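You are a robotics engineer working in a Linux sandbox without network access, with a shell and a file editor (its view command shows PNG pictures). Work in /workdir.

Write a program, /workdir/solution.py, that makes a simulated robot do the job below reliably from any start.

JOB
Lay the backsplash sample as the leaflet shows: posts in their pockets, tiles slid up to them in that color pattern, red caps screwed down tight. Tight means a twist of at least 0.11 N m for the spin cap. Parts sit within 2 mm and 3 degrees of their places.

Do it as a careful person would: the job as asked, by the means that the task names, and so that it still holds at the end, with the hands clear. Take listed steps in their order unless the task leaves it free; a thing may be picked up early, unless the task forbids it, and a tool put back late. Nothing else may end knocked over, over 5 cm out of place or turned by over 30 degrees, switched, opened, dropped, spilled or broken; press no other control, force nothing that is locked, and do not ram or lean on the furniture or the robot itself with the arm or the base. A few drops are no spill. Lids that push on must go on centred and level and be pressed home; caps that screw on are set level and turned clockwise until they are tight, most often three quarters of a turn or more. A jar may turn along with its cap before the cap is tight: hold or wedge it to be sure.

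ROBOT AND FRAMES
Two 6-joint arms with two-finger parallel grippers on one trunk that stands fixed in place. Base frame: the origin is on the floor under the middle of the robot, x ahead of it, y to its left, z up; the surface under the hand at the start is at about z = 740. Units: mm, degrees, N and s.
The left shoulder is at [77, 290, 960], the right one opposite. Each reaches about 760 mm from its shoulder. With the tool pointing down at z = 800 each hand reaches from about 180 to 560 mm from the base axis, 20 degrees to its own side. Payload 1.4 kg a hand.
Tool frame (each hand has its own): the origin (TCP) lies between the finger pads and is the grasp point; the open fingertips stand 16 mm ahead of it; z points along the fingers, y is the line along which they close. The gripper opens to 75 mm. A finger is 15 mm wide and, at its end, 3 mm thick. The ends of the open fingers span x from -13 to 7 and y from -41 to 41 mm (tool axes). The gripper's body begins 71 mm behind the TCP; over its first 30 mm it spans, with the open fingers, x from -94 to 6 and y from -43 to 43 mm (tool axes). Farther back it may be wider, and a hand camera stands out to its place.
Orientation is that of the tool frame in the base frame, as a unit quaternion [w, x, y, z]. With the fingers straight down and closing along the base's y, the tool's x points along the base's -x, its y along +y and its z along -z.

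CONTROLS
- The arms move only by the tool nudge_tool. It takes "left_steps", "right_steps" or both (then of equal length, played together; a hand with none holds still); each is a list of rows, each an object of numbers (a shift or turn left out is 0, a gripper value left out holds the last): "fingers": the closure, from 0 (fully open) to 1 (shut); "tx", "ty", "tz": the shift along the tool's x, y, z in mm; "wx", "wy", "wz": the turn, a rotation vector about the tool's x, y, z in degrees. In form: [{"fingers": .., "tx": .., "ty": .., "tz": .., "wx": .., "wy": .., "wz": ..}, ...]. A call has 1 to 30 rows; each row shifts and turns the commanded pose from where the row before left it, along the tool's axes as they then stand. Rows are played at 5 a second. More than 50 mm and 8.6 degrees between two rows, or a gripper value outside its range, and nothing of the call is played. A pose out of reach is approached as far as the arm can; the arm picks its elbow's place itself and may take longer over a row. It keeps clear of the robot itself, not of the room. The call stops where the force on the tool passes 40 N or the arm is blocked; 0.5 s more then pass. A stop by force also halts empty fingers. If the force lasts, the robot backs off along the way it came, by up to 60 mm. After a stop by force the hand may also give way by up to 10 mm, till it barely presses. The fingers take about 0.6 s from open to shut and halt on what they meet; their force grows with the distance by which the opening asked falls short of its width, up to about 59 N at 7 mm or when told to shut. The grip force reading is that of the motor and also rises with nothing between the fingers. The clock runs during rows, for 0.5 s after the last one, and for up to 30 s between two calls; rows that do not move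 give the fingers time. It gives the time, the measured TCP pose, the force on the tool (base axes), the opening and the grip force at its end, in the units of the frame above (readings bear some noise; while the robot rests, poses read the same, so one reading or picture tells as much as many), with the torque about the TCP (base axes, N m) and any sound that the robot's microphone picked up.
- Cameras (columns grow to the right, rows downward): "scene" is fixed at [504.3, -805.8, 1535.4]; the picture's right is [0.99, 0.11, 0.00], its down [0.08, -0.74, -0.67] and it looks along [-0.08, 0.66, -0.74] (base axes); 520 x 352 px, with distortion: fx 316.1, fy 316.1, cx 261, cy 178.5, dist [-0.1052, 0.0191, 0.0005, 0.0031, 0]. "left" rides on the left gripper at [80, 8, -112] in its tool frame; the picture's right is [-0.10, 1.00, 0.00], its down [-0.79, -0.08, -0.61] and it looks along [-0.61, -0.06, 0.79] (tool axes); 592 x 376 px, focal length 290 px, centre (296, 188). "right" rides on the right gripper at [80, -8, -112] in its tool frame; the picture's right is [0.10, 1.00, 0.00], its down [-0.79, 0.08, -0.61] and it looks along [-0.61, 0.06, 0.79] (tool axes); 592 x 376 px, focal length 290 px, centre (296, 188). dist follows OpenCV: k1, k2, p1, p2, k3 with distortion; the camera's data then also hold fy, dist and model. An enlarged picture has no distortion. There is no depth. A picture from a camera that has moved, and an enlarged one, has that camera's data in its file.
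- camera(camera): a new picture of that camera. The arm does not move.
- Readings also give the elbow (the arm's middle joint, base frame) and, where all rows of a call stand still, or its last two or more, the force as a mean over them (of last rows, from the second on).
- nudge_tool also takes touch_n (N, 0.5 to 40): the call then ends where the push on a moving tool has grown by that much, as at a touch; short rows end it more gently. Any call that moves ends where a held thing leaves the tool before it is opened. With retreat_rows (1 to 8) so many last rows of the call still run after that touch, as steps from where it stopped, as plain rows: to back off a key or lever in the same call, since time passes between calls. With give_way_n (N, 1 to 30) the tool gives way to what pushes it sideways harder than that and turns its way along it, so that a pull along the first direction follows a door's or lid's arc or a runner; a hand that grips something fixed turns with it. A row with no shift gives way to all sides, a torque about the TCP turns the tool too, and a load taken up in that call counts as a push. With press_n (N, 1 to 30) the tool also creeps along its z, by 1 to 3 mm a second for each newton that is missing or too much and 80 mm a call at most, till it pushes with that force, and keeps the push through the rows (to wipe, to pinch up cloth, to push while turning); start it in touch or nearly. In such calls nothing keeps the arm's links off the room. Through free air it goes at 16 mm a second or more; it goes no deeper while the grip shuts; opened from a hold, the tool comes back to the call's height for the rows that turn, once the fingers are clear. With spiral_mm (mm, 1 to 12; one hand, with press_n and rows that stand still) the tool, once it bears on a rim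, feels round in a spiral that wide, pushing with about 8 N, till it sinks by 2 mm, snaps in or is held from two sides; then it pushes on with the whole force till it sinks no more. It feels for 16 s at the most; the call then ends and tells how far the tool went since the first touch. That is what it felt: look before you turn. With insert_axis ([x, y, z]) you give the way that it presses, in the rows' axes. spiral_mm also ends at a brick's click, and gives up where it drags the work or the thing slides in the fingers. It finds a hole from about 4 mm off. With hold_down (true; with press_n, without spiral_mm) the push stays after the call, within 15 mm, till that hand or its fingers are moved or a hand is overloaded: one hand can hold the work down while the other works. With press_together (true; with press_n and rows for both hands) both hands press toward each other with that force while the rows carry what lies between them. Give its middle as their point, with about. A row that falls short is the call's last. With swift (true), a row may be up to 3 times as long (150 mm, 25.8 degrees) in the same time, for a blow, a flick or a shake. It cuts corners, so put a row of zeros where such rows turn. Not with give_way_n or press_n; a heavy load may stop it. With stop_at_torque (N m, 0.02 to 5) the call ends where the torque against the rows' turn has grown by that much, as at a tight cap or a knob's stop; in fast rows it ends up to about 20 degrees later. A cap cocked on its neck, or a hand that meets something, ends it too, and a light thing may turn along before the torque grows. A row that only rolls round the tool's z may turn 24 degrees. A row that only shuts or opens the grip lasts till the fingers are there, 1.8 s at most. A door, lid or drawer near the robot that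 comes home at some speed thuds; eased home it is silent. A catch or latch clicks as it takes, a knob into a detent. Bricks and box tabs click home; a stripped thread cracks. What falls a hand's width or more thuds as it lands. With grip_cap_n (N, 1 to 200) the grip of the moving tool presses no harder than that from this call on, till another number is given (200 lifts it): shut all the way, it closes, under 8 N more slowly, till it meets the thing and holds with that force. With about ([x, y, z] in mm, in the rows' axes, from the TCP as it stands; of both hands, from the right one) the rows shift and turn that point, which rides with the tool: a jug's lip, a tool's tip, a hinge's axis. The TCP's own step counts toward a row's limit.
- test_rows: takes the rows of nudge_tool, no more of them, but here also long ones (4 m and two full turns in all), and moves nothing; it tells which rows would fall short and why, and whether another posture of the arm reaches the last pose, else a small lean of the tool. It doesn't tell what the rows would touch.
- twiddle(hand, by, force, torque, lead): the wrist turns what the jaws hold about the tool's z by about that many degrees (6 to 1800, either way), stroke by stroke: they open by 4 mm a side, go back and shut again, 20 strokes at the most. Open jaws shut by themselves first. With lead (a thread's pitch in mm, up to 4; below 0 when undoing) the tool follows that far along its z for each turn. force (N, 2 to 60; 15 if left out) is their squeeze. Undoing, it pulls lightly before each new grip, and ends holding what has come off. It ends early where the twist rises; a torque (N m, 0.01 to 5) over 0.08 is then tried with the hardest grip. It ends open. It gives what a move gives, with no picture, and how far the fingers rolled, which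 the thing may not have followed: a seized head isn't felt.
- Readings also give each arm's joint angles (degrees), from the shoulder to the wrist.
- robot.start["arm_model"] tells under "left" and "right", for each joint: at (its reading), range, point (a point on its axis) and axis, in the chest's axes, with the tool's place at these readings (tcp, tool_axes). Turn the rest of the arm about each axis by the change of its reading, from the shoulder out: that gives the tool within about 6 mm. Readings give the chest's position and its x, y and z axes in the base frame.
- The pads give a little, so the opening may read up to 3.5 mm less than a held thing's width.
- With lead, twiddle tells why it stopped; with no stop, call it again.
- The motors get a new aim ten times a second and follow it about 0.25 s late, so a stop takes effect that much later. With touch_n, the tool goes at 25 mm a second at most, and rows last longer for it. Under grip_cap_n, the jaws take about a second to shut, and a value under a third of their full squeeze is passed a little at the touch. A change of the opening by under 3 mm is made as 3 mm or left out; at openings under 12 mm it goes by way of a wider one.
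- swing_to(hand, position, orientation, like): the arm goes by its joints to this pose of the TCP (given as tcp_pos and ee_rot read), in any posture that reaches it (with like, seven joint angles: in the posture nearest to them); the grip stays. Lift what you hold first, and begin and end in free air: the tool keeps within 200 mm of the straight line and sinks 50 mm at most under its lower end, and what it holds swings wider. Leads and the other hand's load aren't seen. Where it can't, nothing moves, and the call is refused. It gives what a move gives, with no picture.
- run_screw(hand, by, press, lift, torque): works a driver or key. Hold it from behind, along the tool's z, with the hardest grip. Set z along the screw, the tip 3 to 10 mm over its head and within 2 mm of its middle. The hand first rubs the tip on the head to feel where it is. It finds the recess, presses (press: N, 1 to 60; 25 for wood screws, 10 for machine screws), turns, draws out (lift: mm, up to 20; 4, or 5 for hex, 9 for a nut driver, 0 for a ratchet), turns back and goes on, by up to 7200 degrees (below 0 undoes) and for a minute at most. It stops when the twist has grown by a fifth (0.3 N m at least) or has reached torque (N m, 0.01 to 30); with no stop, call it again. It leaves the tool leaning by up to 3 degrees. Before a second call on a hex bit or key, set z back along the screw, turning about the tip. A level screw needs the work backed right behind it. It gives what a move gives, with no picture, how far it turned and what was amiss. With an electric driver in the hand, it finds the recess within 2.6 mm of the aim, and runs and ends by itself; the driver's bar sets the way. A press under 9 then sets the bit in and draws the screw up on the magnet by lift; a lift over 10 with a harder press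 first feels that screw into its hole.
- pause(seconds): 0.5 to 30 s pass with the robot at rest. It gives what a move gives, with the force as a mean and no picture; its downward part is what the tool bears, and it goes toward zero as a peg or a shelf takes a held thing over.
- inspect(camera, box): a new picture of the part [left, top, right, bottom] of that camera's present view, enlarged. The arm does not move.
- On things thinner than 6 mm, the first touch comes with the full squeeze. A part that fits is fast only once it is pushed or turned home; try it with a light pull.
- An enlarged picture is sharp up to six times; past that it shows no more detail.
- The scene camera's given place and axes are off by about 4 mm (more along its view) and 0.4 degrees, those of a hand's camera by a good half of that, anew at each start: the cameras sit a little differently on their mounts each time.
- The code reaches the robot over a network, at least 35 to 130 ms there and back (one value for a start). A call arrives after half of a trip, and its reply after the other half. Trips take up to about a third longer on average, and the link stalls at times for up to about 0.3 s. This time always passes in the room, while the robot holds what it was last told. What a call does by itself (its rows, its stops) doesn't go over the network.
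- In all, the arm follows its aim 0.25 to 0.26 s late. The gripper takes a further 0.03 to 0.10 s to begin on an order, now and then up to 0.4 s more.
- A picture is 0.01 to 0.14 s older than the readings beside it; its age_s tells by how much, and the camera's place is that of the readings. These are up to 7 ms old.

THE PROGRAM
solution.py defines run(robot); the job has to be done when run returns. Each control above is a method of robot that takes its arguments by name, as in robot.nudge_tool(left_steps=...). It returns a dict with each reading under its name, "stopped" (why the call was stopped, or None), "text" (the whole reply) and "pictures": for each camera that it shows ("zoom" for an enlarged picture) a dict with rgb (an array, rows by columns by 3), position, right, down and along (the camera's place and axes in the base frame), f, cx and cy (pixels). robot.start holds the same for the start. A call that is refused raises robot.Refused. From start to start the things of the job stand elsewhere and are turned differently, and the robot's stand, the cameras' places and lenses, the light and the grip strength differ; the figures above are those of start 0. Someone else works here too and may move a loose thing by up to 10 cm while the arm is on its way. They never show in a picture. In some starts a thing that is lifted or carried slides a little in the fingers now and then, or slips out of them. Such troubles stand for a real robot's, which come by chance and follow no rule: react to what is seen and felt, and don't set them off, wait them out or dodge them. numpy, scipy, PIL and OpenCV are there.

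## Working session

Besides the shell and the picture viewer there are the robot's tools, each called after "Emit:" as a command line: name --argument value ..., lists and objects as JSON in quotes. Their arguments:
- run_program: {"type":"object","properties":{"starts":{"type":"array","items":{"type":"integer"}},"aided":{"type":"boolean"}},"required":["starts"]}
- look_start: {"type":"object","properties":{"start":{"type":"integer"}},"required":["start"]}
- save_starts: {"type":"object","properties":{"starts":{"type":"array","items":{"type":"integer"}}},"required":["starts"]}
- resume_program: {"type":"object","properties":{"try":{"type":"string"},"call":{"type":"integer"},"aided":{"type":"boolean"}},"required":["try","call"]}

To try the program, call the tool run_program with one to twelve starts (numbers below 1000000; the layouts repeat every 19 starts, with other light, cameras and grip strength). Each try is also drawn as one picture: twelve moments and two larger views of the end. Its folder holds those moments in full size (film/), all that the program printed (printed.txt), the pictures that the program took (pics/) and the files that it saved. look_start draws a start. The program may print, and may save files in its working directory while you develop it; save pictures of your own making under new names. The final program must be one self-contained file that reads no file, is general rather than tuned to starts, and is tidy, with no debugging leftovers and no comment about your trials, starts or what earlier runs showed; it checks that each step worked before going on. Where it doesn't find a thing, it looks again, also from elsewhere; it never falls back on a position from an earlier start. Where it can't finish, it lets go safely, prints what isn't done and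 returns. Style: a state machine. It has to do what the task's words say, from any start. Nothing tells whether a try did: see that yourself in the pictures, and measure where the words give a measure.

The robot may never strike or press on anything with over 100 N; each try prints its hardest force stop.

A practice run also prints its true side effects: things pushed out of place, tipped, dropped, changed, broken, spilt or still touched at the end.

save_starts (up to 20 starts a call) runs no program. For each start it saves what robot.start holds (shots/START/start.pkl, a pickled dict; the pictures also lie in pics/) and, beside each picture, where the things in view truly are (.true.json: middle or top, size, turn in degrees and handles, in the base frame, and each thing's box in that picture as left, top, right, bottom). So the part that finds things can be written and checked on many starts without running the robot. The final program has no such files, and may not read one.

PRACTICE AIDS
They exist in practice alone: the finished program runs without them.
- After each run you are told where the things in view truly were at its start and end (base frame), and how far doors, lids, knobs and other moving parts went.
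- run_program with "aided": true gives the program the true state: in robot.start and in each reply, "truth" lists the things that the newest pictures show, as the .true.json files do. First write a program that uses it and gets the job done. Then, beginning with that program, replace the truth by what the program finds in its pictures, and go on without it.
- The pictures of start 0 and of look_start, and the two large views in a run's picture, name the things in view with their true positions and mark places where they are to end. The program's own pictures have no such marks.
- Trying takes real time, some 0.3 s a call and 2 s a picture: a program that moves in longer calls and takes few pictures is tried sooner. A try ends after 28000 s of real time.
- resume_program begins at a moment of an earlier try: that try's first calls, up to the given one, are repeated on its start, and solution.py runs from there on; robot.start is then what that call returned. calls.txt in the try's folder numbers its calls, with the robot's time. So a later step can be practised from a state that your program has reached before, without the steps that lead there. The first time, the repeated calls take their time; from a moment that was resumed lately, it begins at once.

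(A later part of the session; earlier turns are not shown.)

```bash
cd /workdir; cat parts/f_job.py
```

```text
# ---------------------------------------------------------------- the job

CRUISE, LOOKOUT = 836., 960.
VIEWPOINTS = [
    ('left', 290, 40, 0, 10), ('left', 260, 220, 0, 12), ('left', 260, 400, 0, 12),
    ('right', 260, -540, 0, 12), ('right', 260, -360, 0, 12), ('right', 290, -170, 0, 10),
    ('right', 430, -150, 0, -3), ('right', 430, -450, 0, -3), ('right', 330, -430, -70, 8), ('right', 350, -250, 70, 8),
    ('left', 350, 200, -70, 8), ('left', 420, 100, 0, -3), ('left', 430, 300, 0, -3), ('left', 330, 300, 70, 8),
]
FIRST_ROUND = 6
PATIENCE, DOUBTFUL, DRAGS = 16, 3, 4
TIGHT, IDLE_TWIST, BEARING, DRAG_LAG = 0.22, 0.09, 5., 30.
SHIFTED, MENDS = 1.2, 2


class State(Enum):
    SURVEY = auto()
    PLAN = auto()
    APPROACH = auto()
    DRAW_NEARER = auto()
    STAND_UP = auto()
    GRASP = auto()
    PUT = auto()
    PUT_BACK = auto()
    CHECK = auto()
    DRAG = auto()
    SLIDE = auto()
    SCREW = auto()
    REVIEW = auto()
    MEND = auto()
    RECOVER = auto()
    FINISH = auto()


@dataclass
class Spinner:
    """An arm that can turn the cap at this point, clockwise from the first yaw to the last.

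    While it holds the cap it bears down on it, so that the post is never drawn out of its pocket.
    """
    arm: Arm
    grip: np.ndarray
    first: float
    last: float
    point: np.ndarray

    def at(self, yaw, depth):
        return flat(*self.point - depth * UP, yaw) @ self.grip

    def take(self, yaw, depth=0.):
        manner = handling('cap')
        self.arm.reach(self.at(yaw, depth), 1.5, 10)
        self.arm.grip(manner.force, self.at(yaw, depth + BEARING))
        if abs(self.arm.gap - manner.width) > 3:
            raise Setback(f'the fingers closed to {self.arm.gap} mm on the cap')

    def roll(self, start, end, depth=0.):
        """Turns the hand about the cap's axis, and gives the twist that it meets."""
        yaws = np.linspace(start, end, int(np.ceil(abs(end - start) / 7.5)) + 1)[1:]
        self.arm.glide([self.at(yaw, depth) for yaw in yaws], 24)
        return self.arm.reply[self.arm.hand + '_moment'][2]

    def let_go(self):
        self.arm.release(handling('cap').opening)


class Job:
    """The state machine: each state is the method of its name, and gives the next one."""

    def __init__(self, robot):
        self.robot, self.calibration = robot, Calibration()
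        self.arms = [Arm(robot, hand, self.calibration) for hand in SIDE]
        self.arm, self.parked = self.arms[0], {self.arms[1]}
        self.sightings, self.blanks, self.vacated, self.placed, self.done = [], [], [], {}, set()
        self.route = self.held = self.grip = self.origin = self.focus = None
        self.tries, self.fumbles, self.doubts, self.shifted = 0, 0, DOUBTFUL, []
        self.worked, self.misfits, self.drags, self.mends = Counter(), Counter(), Counter(), Counter()

    def run(self):
        state = State.SURVEY
        while state:
            try:
                state = getattr(self, state.name.lower())()
            except (Setback, self.robot.Refused) as trouble:
                print(f'Setback in {state.name}: {trouble}.')
                self.tries += 1
                state = State.RECOVER if self.tries < PATIENCE else State.FINISH

    # -- what is known

    @property
    def board(self):
        return self.calibration.board

    def on_board(self, but=None):
        return [Thing(slot.kind, self.board @ pose) for slot, pose in self.placed.items() if slot != but]

    def loose(self):
        """The sightings that are believed: the best borne out, as many as are needed, and none inside another."""
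        room = Counter(slot.kind for slot in SLOTS if slot not in self.placed)
        kept = []
        for thing in sorted(self.sightings, key=lambda t: -t.credit / 4 ** (len(t.failures) + (not t.clear))):
            if room[thing.kind] > 0 and not any(thing.overlaps(other) for other in kept):
                kept.append(thing)
                room[thing.kind] -= 1
        return kept

    def others(self, thing=None):
        return [other for other in self.loose() if other is not thing] + self.on_board()

    def open_slots(self):
        stage = next((stage for stage in STAGES if not self.done.issuperset(stage)), [])
        return [slot for slot in stage if slot not in self.done]

    def missing(self, clearly=False):
        """The things of the kinds needed next that have not been seen, or not clearly."""
        kinds = {slot.kind for slot in self.open_slots() if slot not in self.placed}
        needed = Counter(slot.kind for slot in SLOTS if slot.kind in kinds and slot not in self.placed)
        return needed - Counter(thing.kind for thing in self.loose() if thing.clear or not clearly)

    def can_retake(self, thing, slot):
        others = self.loose() + self.on_board(but=slot)
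        return find_route(self.arms, thing, slot, self.board, others, self.vacated).cost < np.inf

    def forget(self, thing):
        self.sightings = [other for other in self.sightings if not other.overlaps(thing)]

    # -- looking

    def note(self, view, within=np.inf):
        """Notes the loose things that a picture shows, and gives those sightings."""
        fresh = []
        for kind, result in find_parts(view, {slot.kind for slot in SLOTS if slot not in self.placed}, self.board):
            clear = result.good(0.88, 1.3 * sum(SHAPES[kind].size))
            thing = Thing(kind, as_it_rests(kind, result.pose), result.support ** 4 * result.length, clear)
            laid = any(other.kind == 'cap' if kind == 'cap' else thing.pose[2, 3] < other.pose[2, 3] + 5
                       for other in self.on_board() if thing.overlaps(other))
            if result.support < 0.8 or laid or apart(result.pose, view.camera) > within:
                continue
            known = next((t for t in self.sightings if t.kind == kind and apart(t.pose, thing.pose) < 28), None)
            if known is None:
                thing.failures = [T for place, T in self.blanks if apart(place, thing.pose) < 28]
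                self.sightings.append(thing)
            else:
                known.pose = thing.pose if within < np.inf or thing.credit > known.credit / 2 else known.pose
                known.credit, known.clear = known.credit + thing.credit, known.clear or clear
            fresh.append(known or thing)
        return fresh

    def track(self, thing, spread, covers=(), also=(), support=0.65):
        """Measures a thing in an enlarged picture, near its pose or these others. Gives None where it is at none."""
        shape, guesses = SHAPES[thing.kind], [thing.pose, *also]
        view = self.arm.zoom(np.concatenate([Thing(thing.kind, guess).corners for guess in guesses]), 8.)
        mask = view.hidden(solids_of(covers))
        fits = [fit(shape, view, guess, spread, reaches, mask)
                for guess in guesses for reaches in ((2.5, 1.5, 1), (4, 2.5, 1.5, 1), (8, 6, 4, 2.5, 1.5, 1))]
        fits = [result for result in fits if result.good(support, 0.4 * sum(shape.size))]
        return max(fits, key=lambda result: result.merit).pose if fits else None

    def locate_board(self, also=()):
        """The board's pose as the hand at work sees it from where it is."""
        view, shape = self.arm.look(), SHAPES['board']
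        mask = view.hidden(solids_of(self.others() + list(also)))
        result = fit(shape, view, self.board, (6, 6, 6, 2, 2, 2), (8, 4, 2, 1), mask)
        if result.support < 0.8:
            wide = fit(shape, view, self.board, (12, 12, 8, 2, 2, 3), (18, 12, 8, 4, 2, 1), mask)
            result = wide if wide.support > max(result.support + 0.15, 0.88) else result
        if result.good(0.7, 200):
            self.doubts = 0 if self.calibration.correct(view, result, 45) else self.doubts + 1
        elif 0 < result.support < 0.7:
            self.doubts += 1 if result.support > 0.45 else DOUBTFUL
        if self.doubts >= DOUBTFUL:
            raise Setback('the board is not where it was')
        return fit(shape, view, self.board, (3, 3, 3, 0.7, 0.7, 0.5), (3, 1.5, 1), mask).pose

    def measure(self, slot, also=(), across=False):
        """Looks at the thing in a slot, as last known or at these poses. Gives its pose on the board, or None."""
        for height in (62., 90.):
            thing = Thing(slot.kind, self.board @ self.placed[slot])
            arm, gap, T = find_vantage(self.arms, self.arm, thing, height, across)
            self.use(arm).travel(T, T[2, 3], gap)
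            board = self.locate_board()
            tall = [other for other in self.on_board(but=slot) if other.kind in ('post', 'cap') and slot.row]
            thing.pose = board @ self.placed[slot]
            support = 0.88 if slot.kind == 'post' else 0.75
            pose = self.track(thing, (3, 4, 2, 3, 3, 3), tall, [board @ other for other in also], support)
            if pose is not None:
                return inv(board) @ pose
        return None

    def in_hand(self):
        """Measures how the held thing sits between the fingers."""
        arm, thing = self.arm, self.held
        thing.pose = arm.pose @ inv(self.grip)
        spread = (4, 2, 3, 0.6, 3, 1.5) if thing.kind.endswith('tile') else (4, 4, 4, 4, 4, 4)
        pose = self.track(thing, spread) if abs(arm.gap - thing.manner.width) < 5 else None
        if pose is None:
            raise Setback(f'the {thing.kind} is not in the hand as it was taken')
        thing.pose, self.grip = pose, inv(pose) @ arm.pose

    def grounded(self, tile):
        """A tile's pose on the board, moved along the line of sight, which is least sure, to the board's level."""
        eye = apply(inv(self.board) @ self.arm.pose, self.arm.mount[:3, 3])
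        top = apply(tile, TILE_HEIGHT * UP)
        return shift(*along_sight(eye, top, TILE_HEIGHT) - top) @ tile

    def standoff(self, slot):
        """How far a laid tile stands off its place, away from the posts. A doubtful one is seen from a second side."""
        offsets = []
        for across in (False, True):
            pose = self.measure(slot, [shift(y=3 * slot.row) @ slot.home], across)
            if pose is not None:
                offsets.append(slot.row * self.grounded(pose)[1, 3] - ROW_HOME)
            if offsets and offsets[0] < SHIFTED / 2:
                break
        return np.mean(offsets) if offsets else 0.

    # -- moving

    def use(self, arm):
        """Takes this arm for the work, with the other one out of its way."""
        for other in self.arms:
            if other is not arm:
                self.park(other)
        self.arm = arm
        self.parked.discard(arm)
        return arm

    def park(self, arm):
        if arm not in self.parked:
            self.arm, side = arm, SIDE[arm.hand]
            arm.travel(tool_pose((270, 460 * side, LOOKOUT - 20), 20 * side), 880.)
            self.parked.add(arm)

    def seize(self, thing):
        """Shuts the fingers on a thing that is between them."""
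        arm = self.arm
        arm.grip(thing.manner.force)
        if abs(arm.gap - thing.manner.width) > 4:
            raise Setback(f'the fingers closed to {arm.gap} mm on the {thing.kind}')
        self.held, self.grip, self.origin, self.fumbles = thing, inv(thing.pose) @ arm.pose, thing.pose, 0
        self.forget(thing)

    def let_down(self, pose):
        """Lets the held thing go, to lie loose at this pose, and lifts the hand off it."""
        arm, thing = self.arm, self.held
        arm.release(thing.manner.release)
        self.held = None
        self.sightings.append(Thing(thing.kind, pose, thing.credit))
        arm.rise(arm.pose[2, 3] + 30)

    def shove(self, face, length, obstacles, relocate):
        """Pushes a tile's face with the fingertips. relocate gives the face as it is seen from just above it."""
        arm, gap, touch = find_shove(self.arms, self.arm, face, length, obstacles)
        touch = inv(face) @ touch
        self.use(arm).travel(arm.raised(face @ shift(-10) @ touch, (face @ touch)[2, 3] + 20), CRUISE - 15, gap)
        face = relocate()
        arm.reach(face @ shift(-10, 0, 12) @ touch, 3.)
        arm.reach(face @ shift(-10) @ touch, 1.5, 6)
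        for lift in (0., 2., 4., 6.):  # Fingertips that drag on the board stay behind, and are lifted.
            goal = face @ shift(length, 0, lift) @ touch
            arm.glide([goal], 6)
            if arm.miss(goal)[:3] @ face[:3, 0] < 8.5 or arm.reply[arm.hand + '_wrist_force'][2] < 2:
                break
        arm.glide([face @ shift(length - 16, 0, lift + 3) @ touch], 8)
        arm.rise(arm.pose[2, 3] + 35)

    def push_for(self, slot):
        """The face, the length and the obstacles of the push that slides a tile up to the posts."""
        y = self.placed[slot][1, 3]
        face = flat(slot.x, y + slot.row * TILE_WIDTH / 2, 0, -90 * slot.row)
        return self.board @ face, abs(y) - ROW_HOME + 10, points_of(self.loose() + self.on_board(but=slot))

    def push_home(self, slot):
        face, length, obstacles = self.push_for(slot)
        on_board = inv(self.board) @ face
        self.shove(face, length, obstacles, lambda: self.locate_board() @ on_board)
        self.placed[slot] = slot.home
        self.worked[slot] += 1

    def over_cap(self, slot):
        """Brings a hand over a cap that is on its post, and lines it up."""
        centre = flat(*apply(self.board, slot.home[:3, 3] + 5 * UP), 0)
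        arm, grip, first, last = find_strokes(self.arms, self.arm, centre)
        hover = flat(*apply(self.board, (slot.x, 0, self.placed[slot][2, 3] + 24)), first) @ grip
        self.use(arm).travel(hover, CRUISE, handling('cap').opening)
        pose = self.track(Thing('cap', self.locate_board() @ self.placed[slot]), (3, 3, 2, 2, 2, 3))
        if pose is None:
            raise Setback('the cap is not on its post')
        return Spinner(arm, grip, first, last, pose[:3, 3])

    # -- the states

    def survey(self):
        """Looks over the table until the board and the things that are needed next are known."""
        first = not self.sightings and not self.placed
        thorough = first or any(thing.failures for thing in self.loose())
        viewpoints = list(VIEWPOINTS)
        if self.focus is not None:
            x, y = self.focus[:2, 3]
            viewpoints.sort(key=lambda v: np.hypot(v[1] + 100 - x, v[2] - y))
        views = []
        for number, (hand, x, y, yaw, pitch) in enumerate(viewpoints, 1):
            arm = self.use(next(arm for arm in self.arms if arm.hand == hand))
            if not arm.mount_known:
                arm.find_mount(arm.first_view)
            arm.travel(tool_pose((x, y, LOOKOUT), yaw, pitch), 900., 0. if arm.mount_known else FULL_GAP)
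            views.append(arm.look())
            if not arm.mount_known:
                arm.find_mount(views[-1])
            if first or self.doubts >= DOUBTFUL:
                laid = solids_of(Thing(slot.kind, pose) for slot, pose in self.placed.items())
                result = find_board(views[-1], laid, self.board)
< truncated lines 316-357 >
...or route in plan))
                  if route.cost < np.inf]
        if not routes:
            for route in plans[0]:
                self.forget(route.thing)
            raise Setback(f'there is no way to bring a {slots[0].kind} to its place')
        self.route = min(routes, key=lambda route: turn_of(route.thing))
        return State.APPROACH

    def approach(self):
        """Goes over the chosen thing and sees whether it is still there."""
        route, thing = self.route, self.route.thing
        if route.arm is None:
            arm, gap, T = find_vantage(self.arms, self.arm, thing, CRUISE - thing.pose[2, 3])
        else:
            arm, gap = route.arm, thing.manner.opening
            T = arm.raised(best_take(arm, thing, route.grip, points_of(self.others(thing)))[1] @ route.grip, CRUISE)
        self.use(arm).travel(T, CRUISE, gap)
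        before, was_toppled, view = thing.pose, thing.toppled, arm.look()
        if thing not in self.note(view, 280.):
            middle = before @ shift(z=CAP_HEIGHT / 2) if was_toppled else before
            result = refine(thing.kind, view, middle, thing.corners[:, 2].min())
            if not result.good(0.68, 0.5 * sum(SHAPES[thing.kind].size)):
                print(f'No {thing.kind} is where it was seen.')
                self.sightings.remove(thing)
                self.blanks.append((before, arm.pose))
                self.focus = before
                return State.PLAN
            thing.pose = as_it_rests(thing.kind, result.pose)
        if thing.toppled or was_toppled:
            return State.STAND_UP if thing.toppled else State.PLAN
        if tilt_of(before) > 6 and apart(thing.pose, before) < 8:
            thing.pose = before
        turned = 0. if thing.kind == 'cap' else abs(wrap(yaw_of(thing.pose) - yaw_of(before), 180))
        if apart(thing.pose, before) > 22 or turned > 12:
            return State.PLAN
        if thing.kind == 'cap':
            thing.pose = thing.pose @ turn(z=yaw_of(before) - yaw_of(thing.pose))
        return State.DRAW_NEARER if route.draw else State.GRASP

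    def draw_nearer(self):
        """Slides a tile that is out of reach along its rails toward the robot."""
        tile, length = self.route.thing, self.route.draw

        def relocate():
            pose = self.track(tile, (5, 5, 4, 1.5, 1.5, 4))
            if pose is None:
                raise Setback(f'the {tile.kind} is not where it was seen')
            tile.pose = pose
            return shift(z=-2) @ toward_robot(tile)

        self.shove(toward_robot(tile), length + 1, points_of(self.others(tile)), relocate)
        self.forget(tile)
        self.sightings.append(Thing(tile.kind, shift(*toward_robot(tile)[:3, 0] * length) @ tile.pose, tile.credit))
        return State.PLAN

    def stand_up(self):
        """Takes a toppled cap by its flange, swings it toward upright and lets it down on the board's margin."""
        cap = self.route.thing
        arm, take, leave = find_swing(self.arms, cap, self.board, self.others(cap))
        self.use(arm).travel(arm.raised(take, take[2, 3] + 28), CRUISE, cap.manner.opening)
        pose = self.track(cap, (7, 7, 7, 12, 12, 1))
        if pose is None:
            raise Setback('the cap is not where it was seen')
        take, cap.pose = shift(*pose[:3, 3] - cap.pose[:3, 3]) @ take, pose
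        arm.reach(shift(z=16) @ take, 2.5)
        arm.reach(take, 1., 8)
        self.seize(cap)
        arm.travel(arm.raised(leave, leave[2, 3] + 15), CRUISE)
        arm.reach(leave, 1., 6)
        self.let_down(levelled(leave @ inv(self.grip), BOARD_TOP))
        return State.PLAN

    def grasp(self):
        """Lines the hand up with the chosen thing from close by, comes down along the thing's axis and grips it."""
        arm, thing, grip = self.arm, self.route.thing, self.route.grip
        tile = thing.kind.endswith('tile')
        for _ in range(4):
            cost, before = best_take(arm, thing, grip, points_of(self.others(thing)), 0.2)
            if cost == np.inf:
                return State.PLAN
            thing.pose = before
            hover = arm.raised(before @ shift(z=24 if tile else 28) @ grip, TABLE)
            if norm(arm.miss(hover)[3:]) > 60:
                arm.travel(hover, CRUISE)
            arm.reach(hover, 2.5)
            pose = self.track(thing, (5, 5, 4, 7, 7, 6), support=0.86 if thing.kind == 'post' else 0.65)
            if pose is None:
                raise Setback(f'the {thing.kind} is not where it was seen')
            thing.pose = pose if tile or tilt_of(pose) > 6 else levelled(pose, pose[2, 3])
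            if apart(thing.pose, before) < 5 and tilt_of(inv(before) @ thing.pose) < 5:
                break
        if not tile:
            arm.reach(thing.pose @ shift(z=20) @ grip, 2., 8)
        arm.reach(thing.pose @ grip, 1., 8)
        self.seize(thing)
        if tile:
            self.vacated.append(thing.pose[:3, 3])
        return State.PUT

    def put(self):
        """Carries the held thing to its slot, or to the board's margin, and lets it go there."""
        arm, thing, route = self.arm, self.held, self.route
        obstacles = points_of([other for other in self.others() if thing.kind != 'cap' or other.kind != 'post'])
        way = best_put(arm, thing.kind, self.grip, self.board, route.ways, obstacles, 0.4)[1]
        if way is None:
            raise Setback(f'the {thing.kind} cannot be put down in this grip')
        hover = self.board @ way[0] @ self.grip
        arm.travel(arm.raised(hover, hover[2, 3] + 22), CRUISE)
        for attempt in range(5):
            self.in_hand()
            board = self.locate_board([thing])
            miss = twist(inv(board @ way[0]) @ thing.pose)
            if attempt and not self.doubts and norm(miss[:2]) < 1.5 and abs(miss[2]) < 2.5 and norm(miss[3:]) < 1.5:
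                break
            arm.reach(board @ way[0] @ self.grip, 0.9, 8)
        arm.glide([board @ pose @ self.grip for pose in way[1:]], 3)
        if route.aside:
            self.let_down(levelled(arm.pose @ inv(self.grip), BOARD_TOP))
            return State.PLAN
        if thing.kind == 'cap':
            self.feel_for_stem(board @ way[-1])
        arm.release(thing.manner.release)
        slot, self.held = route.slot, None
        height = THREAD_START if slot.kind == 'cap' else slot.home[2, 3]
        self.placed[slot] = shift(slot.x, abs(slot.row) * way[-1][1, 3], height)
        arm.rise(arm.pose[2, 3] + 30)
        return State.CHECK

    def put_back(self):
        """Sets the held thing down where it was taken."""
        arm, resting = self.arm, self.origin @ self.grip
        arm.travel(arm.raised(resting, resting[2, 3] + 20), CRUISE)
        arm.glide([shift(z=-3) @ resting], 4)
        self.let_down(self.origin)
        return State.PLAN

    def feel_for_stem(self, pressed):
        """Circles with a cap that has landed on the stem's tip, until it slides down."""
        arm = self.arm
        for radius in (3., 5., 7., None):
            if (arm.pose @ inv(self.grip))[2, 3] < pressed[2, 3] + 15:
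                return
            if radius:
                arm.glide([pressed @ shift(*point) @ self.grip for point in circle(radius, 8, 10)] + [pressed @ self.grip],
                          6)
        raise Setback('the cap does not go over the stem')

    def check(self):
        """Sees whether the thing that was let go sits in its slot; if not, it counts as loose again."""
        slot = self.route.slot
        just_put = not self.worked[slot]
        at_entry = just_put and bool(slot.row)
        lane = [shift(slot.x, slot.row * y) for y in np.linspace(ROW_HOME, ROW_ENTRY, 4) if slot.row]
        lane += [shift(x) @ self.placed[slot] for x in (-16, -8, 8, 16) if at_entry]
        on_rim = [shift(*point) @ slot.home for point in circle(3.5, POCKET_DEPTH, 8) if slot.kind == 'post']
        pose = self.measure(slot, lane + on_rim, across=at_entry)
        if pose is not None:
            self.placed[slot] = self.grounded(pose) if slot.row else pose
            (dx, dy), dz = self.placed[slot][:2, 3] - slot.home[:2, 3], pose[2, 3] - slot.home[2, 3]
            yaw, tilt = abs(wrap(yaw_of(pose), 180)), tilt_of(pose)
            if slot.kind == 'cap' and np.hypot(dx, dy) < 5 and dz < 14 and (dz > 5 or not just_put):
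                return State.SCREW
            if slot.kind == 'post' and max(abs(dx), abs(dy)) < 2 and dz < 1.6 and tilt < 3 and yaw < 3:
                return self.tick(slot)
            leeway = min(3 + self.misfits[slot] + self.drags[slot], 6) if at_entry else 7
            end_raised = abs(pose[2, 0]) * SHAPES[slot.kind].size[0] - 1
            if slot.row and yaw < 3 and tilt < 6 and abs(dx) + max(dz, end_raised, 0) < leeway:
                return self.tick(slot) if slot.row * dy < 0.7 + 0.5 * min(self.worked[slot], 6) else State.SLIDE
            thing = Thing(slot.kind, self.board @ pose, 1e4)
            if at_entry and yaw < 10 and self.drags[slot] < DRAGS and not self.can_retake(thing, slot):
                return State.DRAG
            self.sightings.append(thing)
        self.focus = self.board @ self.placed.pop(slot)
        self.worked[slot], self.misfits[slot] = 0, self.misfits[slot] + 1
        if self.misfits[slot] % 2 == 0:
            self.doubts = DOUBTFUL
        print(f'The {slot} does not sit as it should.')
        return State.PLAN

    def tick(self, slot):
        print(f'The {slot} is in place.')
        self.done.add(slot)
        self.tries = 0
        return State.PLAN

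    def drag(self):
        """Presses the fingertips on a tile that rides on a rib, where no hand can grip it, and drags it into its lane."""
        slot = self.route.slot
        self.drags[slot] += 1
        x, y = self.placed[slot][:2, 3]
        top, length = flat(x, y, TILE_HEIGHT, 180 * (x > slot.x)), abs(x - slot.x) + DRAG_LAG
        arm, gap, touch = find_shove(self.arms, self.arm, self.board @ top, length, points_of(self.on_board(but=slot)))
        self.use(arm).travel(arm.raised(touch, touch[2, 3] + 20), CRUISE - 15, gap)
        touch = inv(self.board @ top) @ touch
        top = self.locate_board() @ top
        arm.reach(top @ shift(z=8) @ touch, 2.)
        arm.glide([top @ shift(along, 0, -1.5 * BEARING) @ touch for along in (0, length)], 4)
        arm.rise(arm.pose[2, 3] + 35)
        return State.CHECK

    def slide(self):
        """Pushes a tile along its lane up to the posts."""
        self.tries += 1
        if self.tries > PATIENCE:
            return State.FINISH
        self.push_home(self.route.slot)
        return State.CHECK

    def screw(self):
        """Turns a cap down stroke by stroke until the twist shows that it is tight."""
        slot = self.route.slot
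        spinner = self.over_cap(slot)
        self.worked[slot] += 1
        to_go = max(self.placed[slot][2, 3] - TILE_HEIGHT, 0) / THREAD_PITCH * 360
        turned, depth, tight, free = 0., 0., False, [IDLE_TWIST]
        while not tight and turned < to_go + 720:
            yaw = spinner.first
            if turned:
                spinner.roll(spinner.last, yaw, depth)
            spinner.take(yaw, depth)
            while yaw > spinner.last and not tight:
                step = min(yaw - spinner.last, 60 if turned + 60 < to_go - 300 else 15)
                moment = spinner.roll(yaw, yaw - step, depth + BEARING)
                yaw, turned = yaw - step, turned + step
                depth = min(turned, to_go) / 360 * THREAD_PITCH
                tight = moment > TIGHT + min(np.median(free), IDLE_TWIST)
                free.append(moment)
            spinner.let_go()
        self.arm.rise(self.arm.pose[2, 3] + 30)
        self.placed[slot] = slot.home
        pose = self.measure(slot, [shift(z=4.5) @ slot.home, shift(z=9) @ slot.home])
        if tight and pose is not None and pose[2, 3] < TILE_HEIGHT + 3.8:
            return State.REVIEW
        raise Setback('the cap is not down tight')

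    def review(self):
        """Sees whether turning a cap has shifted any of the tiles that it alone holds."""
        cap = self.route.slot
        holders = lambda tile: [slot for slot in self.done | {cap} if slot.kind == 'cap' and abs(slot.x - tile.x) < 100]
        self.shifted = []
        for tile in (slot for slot in SLOTS if slot.row and holders(slot) == [cap]):
            standoff = self.standoff(tile)
            self.placed[tile] = shift(y=tile.row * standoff) @ tile.home
            if standoff > SHIFTED + 0.2 * self.mends[tile]:
                print(f'The {tile} stands {standoff:.1f} mm off.')
                self.shifted += [tile] * (self.mends[tile] < MENDS)
        return State.MEND if self.shifted else self.tick(cap)

    def mend(self):
        """Eases a cap off and slides the shifted tiles back; the cap is then tightened anew."""
        self.mends.update(self.shifted)
        for tile in self.shifted:
            find_shove(self.arms, self.arm, *self.push_for(tile))
        spinner = self.over_cap(self.route.slot)
        start = max(spinner.first - 75, spinner.last)
        spinner.roll(spinner.first, start, -24)
        spinner.take(start)
        spinner.roll(start, spinner.first, BEARING)
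        spinner.let_go()
        self.arm.rise(self.arm.pose[2, 3] + 30)
        for tile in self.shifted:
            self.push_home(tile)
        return State.CHECK

    def recover(self):
        """Frees the hand, finds out what it still holds, and takes the work up again."""
        arm = self.arm
        arm.play([], rest=3)
        wanted = self.route.thing if self.route and self.route.thing in self.sightings else None
        if wanted:
            wanted.failures.append(arm.pose)
        lost = self.held and abs(arm.gap - self.held.manner.width) > 5
        if lost:
            print(f'The {self.held.kind} has left the hand.')
            self.held, self.focus = None, arm.pose
        if not self.held and arm.gap > 4:
            arm.release(min(arm.gap + 10, FULL_GAP))
        arm.rise(CRUISE)
        self.fumbles += 1
        if self.held:
            return State.PUT if self.fumbles < 3 and self.doubts < DOUBTFUL and not self.held.toppled else State.PUT_BACK
        if wanted and len(wanted.failures) % 2 == 0:
            self.focus = wanted.pose
            return State.SURVEY
        return State.SURVEY if lost else State.PLAN

    def finish(self):
        """Lets go of what is held, clears the hands and tells what is not done."""
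        try:
            if self.held:
                self.put_back()
            for arm in (self.arm, *self.arms):
                self.park(arm)
        except (Setback, self.robot.Refused) as trouble:
            print(f'The hands may not be clear: {trouble}.')
        left = [str(slot) for slot in SLOTS if slot not in self.done]
        print('Not done: ' + ', '.join(left) + '.' if left else 'The sample is laid and both caps are tight.')


def run(robot):
    Job(robot).run()
```

```bash
cd /workdir; cat exp/posts.py; echo ------; cat exp/posts2.py; echo -----; ls runs | tail -20; sed -n 310,360p parts/f_job.py
```

```text
# experiment: posts only
del STAGES[1:]
wrapm('measure', lambda j, r, slot, *e: _print(' ', slot, j.arm.hand, None if r is None else twist(inv(slot.home) @ r)))
report = lambda truth: None
------


# experiment: posts only, waypoint by waypoint
del STAGES[1:]
wrapm('measure', lambda j, r, slot, *e: _print(' RESULT', slot, j.arm.hand, None if r is None else twist(inv(slot.home) @ r)))
report = lambda truth: None
JOB = []
wrapm('put', before=lambda j: JOB.append(j))
_g2 = Arm.glide
def where(job, board):
    p = inv(board) @ job.arm.pose @ inv(job.grip); x = job.route.slot.x
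    c = apply(p, rectangle(*FOOT, 0)); low = c[c[:, 2].argmin()] - (x, 0, 0)
    tw = twist(shift(-x) @ p @ turn(z=180 * (abs(yaw_of(p)) > 90)))
    return '%s low %s' % (tw, low)
def _stepwise(self, poses, step=15., gap=None):
    if step != 3: return _g2(self, poses, step, gap)
    job = JOB[-1]
    for k, pose in enumerate([None] + poses):
        if k: _g2(self, [pose], step, gap)
        grip = job.grip
        try: job.in_hand()
        except Setback: pass
        board = job.locate_board([job.held])
        if k in (1, 2): _print('  ', k, self.hand, where(job, board), 'miss', board[:3, :3].T @ self.miss(pose)[:3] if k else '', 'slip', twist(grip @ inv(job.grip)))
Arm.glide = _stepwise
PATIENCE = 4
-----
046_start10
046_start17
046_start4
047_start10
047_start172
047_start175
047_start181
047_start194
047_start198
047_start200
047_start201
047_start219
047_start223
048_start10
048_start172
048_start194
048_start223
049_start10
049_start172
049_start194
            views.append(arm.look())
            if not arm.mount_known:
                arm.find_mount(views[-1])
            if first or self.doubts >= DOUBTFUL:
                laid = solids_of(Thing(slot.kind, pose) for slot, pose in self.placed.items())
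                result = find_board(views[-1], laid, self.board)
                if result:
                    self.calibration.update(views[-1], result)
                    self.doubts = 0
            if self.calibration.knows_board and (number >= FIRST_ROUND or not thorough):
                for view in views:
                    view.arm.find_cast(view, self.board, solids_of(self.on_board()))
                while views:
                    self.note(views.pop())
                if self.doubts < DOUBTFUL and not self.missing(clearly=True):
                    break
        self.doubts = 0
        if self.calibration.knows_board and not self.missing():
            return State.PLAN
        print('Not found:', ', '.join(self.missing()) if self.calibration.knows_board else 'the board')
        return State.FINISH

    def plan(self):
        """Chooses the next slot in the leaflet's order, the thing for it, and the way there."""
        slots = self.open_slots()
        self.tries += 1
        if not slots or self.tries > PATIENCE:
            return State.FINISH
        if self.missing() or self.doubts >= DOUBTFUL:
            return State.SURVEY
        for slot in slots:
            if slot in self.placed:
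                self.route = Route(0., None, slot)
                return State.CHECK
        turn_of = lambda thing: (apart(thing.pose, self.board) > 220, thing.pose[0, 3])
        things = sorted(self.loose(), key=turn_of)
        for thing in things:
            if thing.toppled and thing.kind == slots[0].kind:
                self.route = Route(0., thing, slots[0])
                return State.APPROACH
        if slots[0].row:
            pairings = [[(next(thing for thing in things if thing.kind == slot.kind), slot) for slot in slots]]
        else:
            alike = [thing for thing in things if thing.kind == slots[0].kind]
            pairings = [list(zip(order, slots)) for order in itertools.permutations(alike)]
        plans = [[find_route(self.arms, thing, slot, self.board, self.others(thing), self.vacated)
                  for thing, slot in pairing] for pairing in pairings]
        routes = [route for route in min(plans, key=lambda plan: sum(min(route.cost, 99) for route in plan))
                  if route.cost < np.inf]
        if not routes:
            for route in plans[0]:
```

```bash
cd /workdir; cat parts/d_robot.py; grep -n "FOOT\|POCKET" parts/b_shapes.py
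```

```text
# ---------------------------------------------------------------- the robot

FULL_GAP = 75.
ROW_SHIFT, ROW_TURN, MAX_ROWS = 48., 8.3, 30
FRICTION = np.array([0.2, 0.85, 0.45, 0.25, 0.33, 0.28])
MID_POSTURE = np.array([0., 35., 90., 50., 0., 0.])


class Setback(Exception):
    """A step did not go as planned."""


def read_pose(reply, hand):
    w, x, y, z = reply[hand + '_ee_rot']
    return frame(Rotation.from_quat([x, y, z, w]).as_matrix(), reply[hand + '_tcp_pos'])


def camera_pose(picture):
    U, _, V = np.linalg.svd(np.array([picture['right'], picture['down'], picture['along']]).T)
    return frame(U @ V, picture['position'])


def joint_error(q, terms):
    """How far the joints truly stand from their readings: an offset and a slope for each, and the wrist's sag."""
    error = terms[:6] + terms[6:12] * np.radians(q - MID_POSTURE)
    error[3] += terms[12] * np.radians(q[1] + q[2] + q[3] - 180)
    return error


class Calibration:
    """A Kalman filter over both arms' joint errors and the board's place, fed with pictures of the board."""
    TERMS = {'left': slice(0, 13), 'right': slice(13, 26)}
    VIEW_NOISE = np.diag([0.8, 0.8, 0.8, 0.25, 0.25, 0.2]) ** 2

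    def __init__(self):
        mean = np.r_[np.zeros(6), -0.5, -0.5, -0.5, 0., -2., 0., -1.5]
        spread = np.r_[1., 1.5, 1.5, 2., 2., 2.5, np.full(7, 0.8)]
        self.state = np.r_[mean, mean, np.zeros(3)]
        self.covariance = np.diag(np.r_[spread, spread, np.zeros(3)] ** 2)
        self.knows_board = False

    @property
    def board(self):
        return flat(*self.state[26:28], BOARD_TOP, self.state[28])

    def update(self, view, result):
        """Takes in a picture of the whole board, and takes the board's place from it alone if it has moved."""
        moved = apart(result.pose, self.board) > 40 or abs(wrap(yaw_of(result.pose) - self.state[28])) > 12
        if not self.knows_board or moved or not self.correct(view, result, 60):
            self.state[26:] = *result.pose[:2, 3], yaw_of(result.pose)
            self.covariance[26:] = self.covariance[:, 26:] = 0
            self.covariance[26:, 26:] = np.diag([50., 50., 10.]) ** 2
            self.knows_board = self.correct(view, result, np.inf)

    def correct(self, view, result, gate):
        """Takes in a picture of some of the board, unless it is too far from what is known. Tells whether it did."""
        seen = inv(view.tool) @ result.pose

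        def miss(x):
            tool = forward(view.arm.hand, view.q + joint_error(view.q, x[self.TERMS[view.arm.hand]]))
            return twist(inv(flat(*x[26:28], BOARD_TOP, x[28])) @ tool @ seen)

        P = self.covariance + np.diag(np.r_[np.zeros(26), 0.3, 0.3, 0.1] ** 2)
        x = self.state
        for _ in range(3):
            r = miss(x)
            H = np.array([(miss(x + 0.01 * e) - r) / 0.01 for e in np.eye(len(x))]).T
            S = H @ P @ H.T + np.linalg.inv(result.information) + self.VIEW_NOISE
            innovation = -r - H @ (self.state - x)
            gain = P @ H.T @ np.linalg.inv(S)
            x = self.state + gain @ innovation
        if innovation @ np.linalg.solve(S, innovation) > gate:
            return False
        self.state, self.covariance = x, P - gain @ S @ gain.T
        return True


def rows_between(A, B):
    """The rows of nudge_tool that lead straight from one commanded pose to another."""
    way, spin = B[:3, 3] - A[:3, 3], rotvec(A[:3, :3].T @ B[:3, :3])
    count = int(max(1, np.ceil(norm(way) / ROW_SHIFT), np.ceil(norm(spin) / ROW_TURN)))
    poses = [frame(A[:3, :3] @ rot(*spin * s), A[:3, 3] + way * s) for s in np.linspace(0, 1, count + 1)]
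    return [dict(zip(('tx', 'ty', 'tz', 'wx', 'wy', 'wz'), map(float, twist(inv(P) @ Q))))
            for P, Q in zip(poses, poses[1:])]


class Arm:
    """One arm. Poses given to it and taken from it are true ones, as far as the calibration knows."""

    def __init__(self, robot, hand, calibration):
        self.robot, self.hand, self.calibration = robot, hand, calibration
        self.read(robot.start)
        self.aim, self.bias = read_pose(robot.start, hand), np.zeros(6)
        self.mount = inv(self.aim) @ camera_pose(robot.start['pictures'][hand])
        self.first_view = View(robot.start['pictures'][hand], self)
        self.mount_known, self.blind, self.caution = False, {}, 0.
        self.cast, self.greys = np.ones(3, np.float32), []

    def read(self, reply):
        self.reply = reply
        q = inverse(self.hand, read_pose(reply, self.hand))
        if q is None:
            j, s = reply[self.hand + '_joint angles'], SIDE[self.hand]
            q = np.array([-s * j[0], j[1], j[3], j[4], s * (j[5] - 90), s * j[6]])
        self.q, self.gap = q, reply[self.hand + '_finger_gap']

    def error(self, q):
        return joint_error(q, self.calibration.state[Calibration.TERMS[self.hand]])

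    def true_pose(self, q):
        return forward(self.hand, q + self.error(q))

    @property
    def pose(self):
        return self.true_pose(self.q)

    def joints_for(self, T, margin=0.):
        """The joint readings at which the tool is truly at T, or None where they pass the joints' ranges."""
        q = inverse(self.hand, T)
        if q is None:
            return None
        q = q - self.error(q - self.error(q))
        return q if np.all(q > JOINT_LOW + margin) and np.all(q < JOINT_HIGH - margin) else None

    def needed(self, T):
        """The joint readings for T or, just beyond the reach, for T leaning a little toward the shoulder."""
        axis = np.cross(UP, arm_root(self.hand) - T[:3, 3])
        for lean in np.arange(0, 4.1, 0.5):
            q = self.joints_for(about(T[:3, 3], turn(*lean * axis / norm(axis))) @ T)
            if q is not None:
                return q
        raise Setback(f'a pose is out of the {self.hand} arm\'s reach')

    def raised(self, T, z):
        """T brought up to this height, and drawn toward the shoulder if the reach asks for it."""
        inward = arm_root(self.hand) - T[:3, 3]
        inward[2] = 0
        for pull in range(0, 120, 4):
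            higher = shift(*(UP * max(z - T[2, 3], 0) + inward * pull / norm(inward))) @ T
            if self.joints_for(higher) is not None:
                return higher
        raise Setback(f'the {self.hand} arm finds no way up')

    def camera_room(self, T):
        """How far the camera is, with the tool at T, from the zone that the robot keeps free round the shoulder."""
        return apart(T @ self.mount, frame(p=arm_root(self.hand))) - 90

    def past_shoulder(self, T):
        """T moved outward if the camera would meet the shoulder."""
        outward = (T[:3, 3] - arm_root(self.hand)) * (1, 1, 0)
        return shift(*outward / norm(outward) * max(6 - self.camera_room(T), 0)) @ T

    # -- moving

    def play(self, path, gap=None, wait=0, rest=1, **options):
        """Commands these joint angles in turn, with the fingers at this gap and rows of standstill before and after."""
        rows = [{'tx': 0.}] * wait
        for q in path:
            goal = forward(self.hand, q)
            rows += rows_between(self.aim, goal)
            self.aim = goal
        rows += [{'tx': 0.}] * rest
        if gap is not None:
            rows[0] = dict(rows[0], fingers=float(np.clip(1 - gap / FULL_GAP, 0, 1)))
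        for first in range(0, len(rows), MAX_ROWS):
            self.read(self.robot.nudge_tool(**{self.hand + '_steps': rows[first:first + MAX_ROWS]}, **options))
            here = read_pose(self.reply, self.hand)
            if self.reply['stopped']:
                self.aim = here
                raise Setback(f'the {self.hand} arm was stopped: {self.reply["stopped"]}')
            if 'out of reach' in self.reply['text'] and norm(here[:3, 3] - self.aim[:3, 3]) > 15:
                self.aim, self.caution = here, self.caution + 5
                raise Setback(f'the {self.hand} arm fell short of its way')

    def settle(self):
        """Gives the present aim as an absolute command, since the sum of many small steps drifts."""
        x, y, z, w = Rotation.from_matrix(self.aim[:3, :3]).as_quat().tolist()
        try:
            self.read(self.robot.swing_to(hand=self.hand, position=self.aim[:3, 3].tolist(), orientation=[w, x, y, z],
                                          like=list(self.reply[self.hand + '_joint angles'])))
        except self.robot.Refused:
            return
        self.bias = np.zeros(6)

    def lead(self, way):
        """How far ahead the command has to lie for the joints to go this way against their friction."""
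        return self.bias + FRICTION * np.sign(way) * (abs(way) > np.array([0.04, 0.04, 0.04, 0.1, 0.1, 0.1]))

    def glide(self, poses, step=15., gap=None):
        """Goes through these poses on straight lines, so many mm a row."""
        path, here, q = [], self.pose, self.q
        for goal in poses:
            change = twist(inv(here) @ goal)
            count = int(max(1, np.ceil(norm(change[:3]) / step), np.ceil(norm(change[3:]) / min(step / 3, 7.6))))
            for s in np.arange(1, count + 1) / count:
                before, q = q, self.needed(here @ untwist(s * change))
                path.append(q + self.lead(q - before))
            here = goal
        self.play(path, gap)

    def miss(self, T, point=(0., 0., 10.)):
        """How far the fingertips are from where T puts them, and the turn that is left, in base axes."""
        here = self.pose
        return np.r_[apply(T, point) - apply(here, point), rotvec(T[:3, :3] @ here[:3, :3].T)]

    def reach(self, T, tolerance=1., step=15.):
        """Goes to T. While the tool stays off it, the command leans further and the tolerance widens."""
        for allowed in tolerance + 0.5 * np.arange(6):
            self.glide([T], step)
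            miss = self.miss(T)
            if norm(miss[:3]) < allowed and norm(miss[3:]) < 0.6 * allowed:
                return
            self.bias = self.bias + 0.3 * min(1, 4 / norm(miss)) * (self.needed(T) - self.q)
        if norm(miss[:3]) > tolerance + 5:
            raise Setback(f'the {self.hand} hand stays {norm(miss[:3]):.0f} mm from its aim')

    def travel(self, T, height, gap=None):
        """Goes up to this height, across by the joints, and down to T. A gap is given only with empty fingers."""
        self.bias = np.zeros(6)
        ends = [self.needed(self.raised(pose, height)) for pose in (self.pose, T)]
        way = twist(inv(self.true_pose(ends[0])) @ self.true_pose(ends[1]))
        rows = max(norm(way[:3]) / 40, abs(ends[1] - ends[0]).max() / 7)
        count = int(np.ceil(rows)) + 1
        ease = lambda s: s - 0.5 * np.sin(2 * np.pi * s) / (2 * np.pi) * min(1, 4 / count)
        poses = [self.true_pose(ends[0] + ease(k / count) * (ends[1] - ends[0])) for k in range(count + 1)]
        poses = [self.raised(self.past_shoulder(pose), height) for pose in poses]
        path, q = [], self.q
        up, down = poses[0][2, 3] - self.pose[2, 3], poses[-1][2, 3] - T[2, 3]
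        rise = [self.raised(self.pose, z) for z in np.arange(self.pose[2, 3] + 15, poses[0][2, 3], 25)]
        sink = [self.raised(T, z) for z in np.arange(T[2, 3], poses[-1][2, 3] - 1, 25)[::-1]]
        for pose in rise + poses[:1] * int(up > 1) + poses + sink + [T] * int(down <= 1):
            before, q = q, self.needed(pose)
            path.append(q + self.lead(q - before))
        self.play(path, gap, **({} if gap is None else {'grip_cap_n': 200.}))
        self.settle()

    def rise(self, z, gap=None):
        """Goes straight up to this height."""
        here = self.pose
        if z > here[2, 3] + 1:
            self.glide([self.raised(here, level) for level in np.linspace(here[2, 3], z, 4)[1:]], 15, gap)

    def grip(self, force, toward=None):
        """Shuts the fingers. With a pose given, the hand bears toward it as soon as they hold."""
        goals = [] if toward is None else [self.needed(toward)]
        self.play([q + self.lead(q - self.q) for q in goals], 0., wait=1, rest=4, grip_cap_n=float(force))

    def release(self, gap):
        """Takes the push off what the fingers hold, and opens them."""
        self.play([self.q])
        self.play([], gap, rest=2)

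    # -- seeing

    def look(self):
        return View(self.robot.camera(camera=self.hand)['pictures'][self.hand], self)

    def zoom(self, points, margin=5.):
        """An enlarged picture that holds these points."""
        size = np.array(self.first_view.rgb.shape[1::-1], float)
        seen = apply(inv(self.pose @ self.mount), points)
        pixels = np.clip(self.first_view.project(seen), 0, size)
        extent = np.ptp(pixels, axis=0) + 2 * margin * self.first_view.f / max(seen[:, 2].mean(), 30)
        half = size / 2 * np.clip((extent / size).max(), 0.18, 0.95)
        middle = np.clip((pixels.min(0) + pixels.max(0)) / 2, half, size - half)
        box = [int(round(v)) for v in (*(middle - half), *(middle + half))]
        return View(self.robot.inspect(camera=self.hand, box=box)['pictures']['zoom'], self)

    def in_sight(self, T, gap, points):
        """Which of these points the camera would see with the tool at T."""
        view = self.first_view
        if gap not in self.blind:
            self.blind[gap] = view.shade([apply(inv(self.mount), solid) for solid in gripper_solids(gap)], 3.)
        return view.sample(self.blind[gap], view.project(apply(inv(T @ self.mount), points))[None], 255)[0] == 0

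    def find_cast(self, view, board, solids):
        """Learns the camera's colour cast from what a picture shows of the board's grey face, round these solids."""
        face = np.array([(x, y, 0.) for x in range(-160, 161, 10) for y in range(-70, 81, 10)])
        pixels = view.project(apply(inv(view.camera) @ board, face))[None]
        greys = view.sample(view.rgb, pixels)[view.sample(view.hidden(solids, 8.), pixels, 255) == 0] + 1
        self.greys += list(greys / greys[:, 1:2])
        if len(self.greys) > 60:
            self.cast = np.float32(np.clip(np.median(self.greys, axis=0) / BOARD_GREY, 0.8, 1.25))

    def find_mount(self, view):
        """Finds how the camera sits on the hand, from the outline of the open fingers."""
        result = fit(finger_shape(view.gap), view, view.tool, (2.5, 2.5, 2.5, 0.25, 0.25, 0.25), (7, 4, 2, 1),
                     view.shade([], 0.))
        if result.good(0.75, 150):
            self.mount, self.mount_known = inv(result.pose) @ view.camera, True

9:POCKET, POCKET_DEPTH = (35.4, 45.4), 3.5
10:FOOT, FOOT_HEIGHT, STEM_RADIUS, POST_HEIGHT = (34., 44.), 3., 4.5, 35.5
89:                     Contour('face', rectangle(*POCKET, 0, x=x), dark)]
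95:    'post': Shape([Contour('face', rectangle(FOOT[0] - 0.4, FOOT[1] - 0.4, FOOT_HEIGHT), pale, wall=FOOT_HEIGHT)],
96:                  [block(*FOOT, 0, FOOT_HEIGHT), drum(STEM_RADIUS + 0.5, FOOT_HEIGHT, POST_HEIGHT)], 1.5, FOOT),
```

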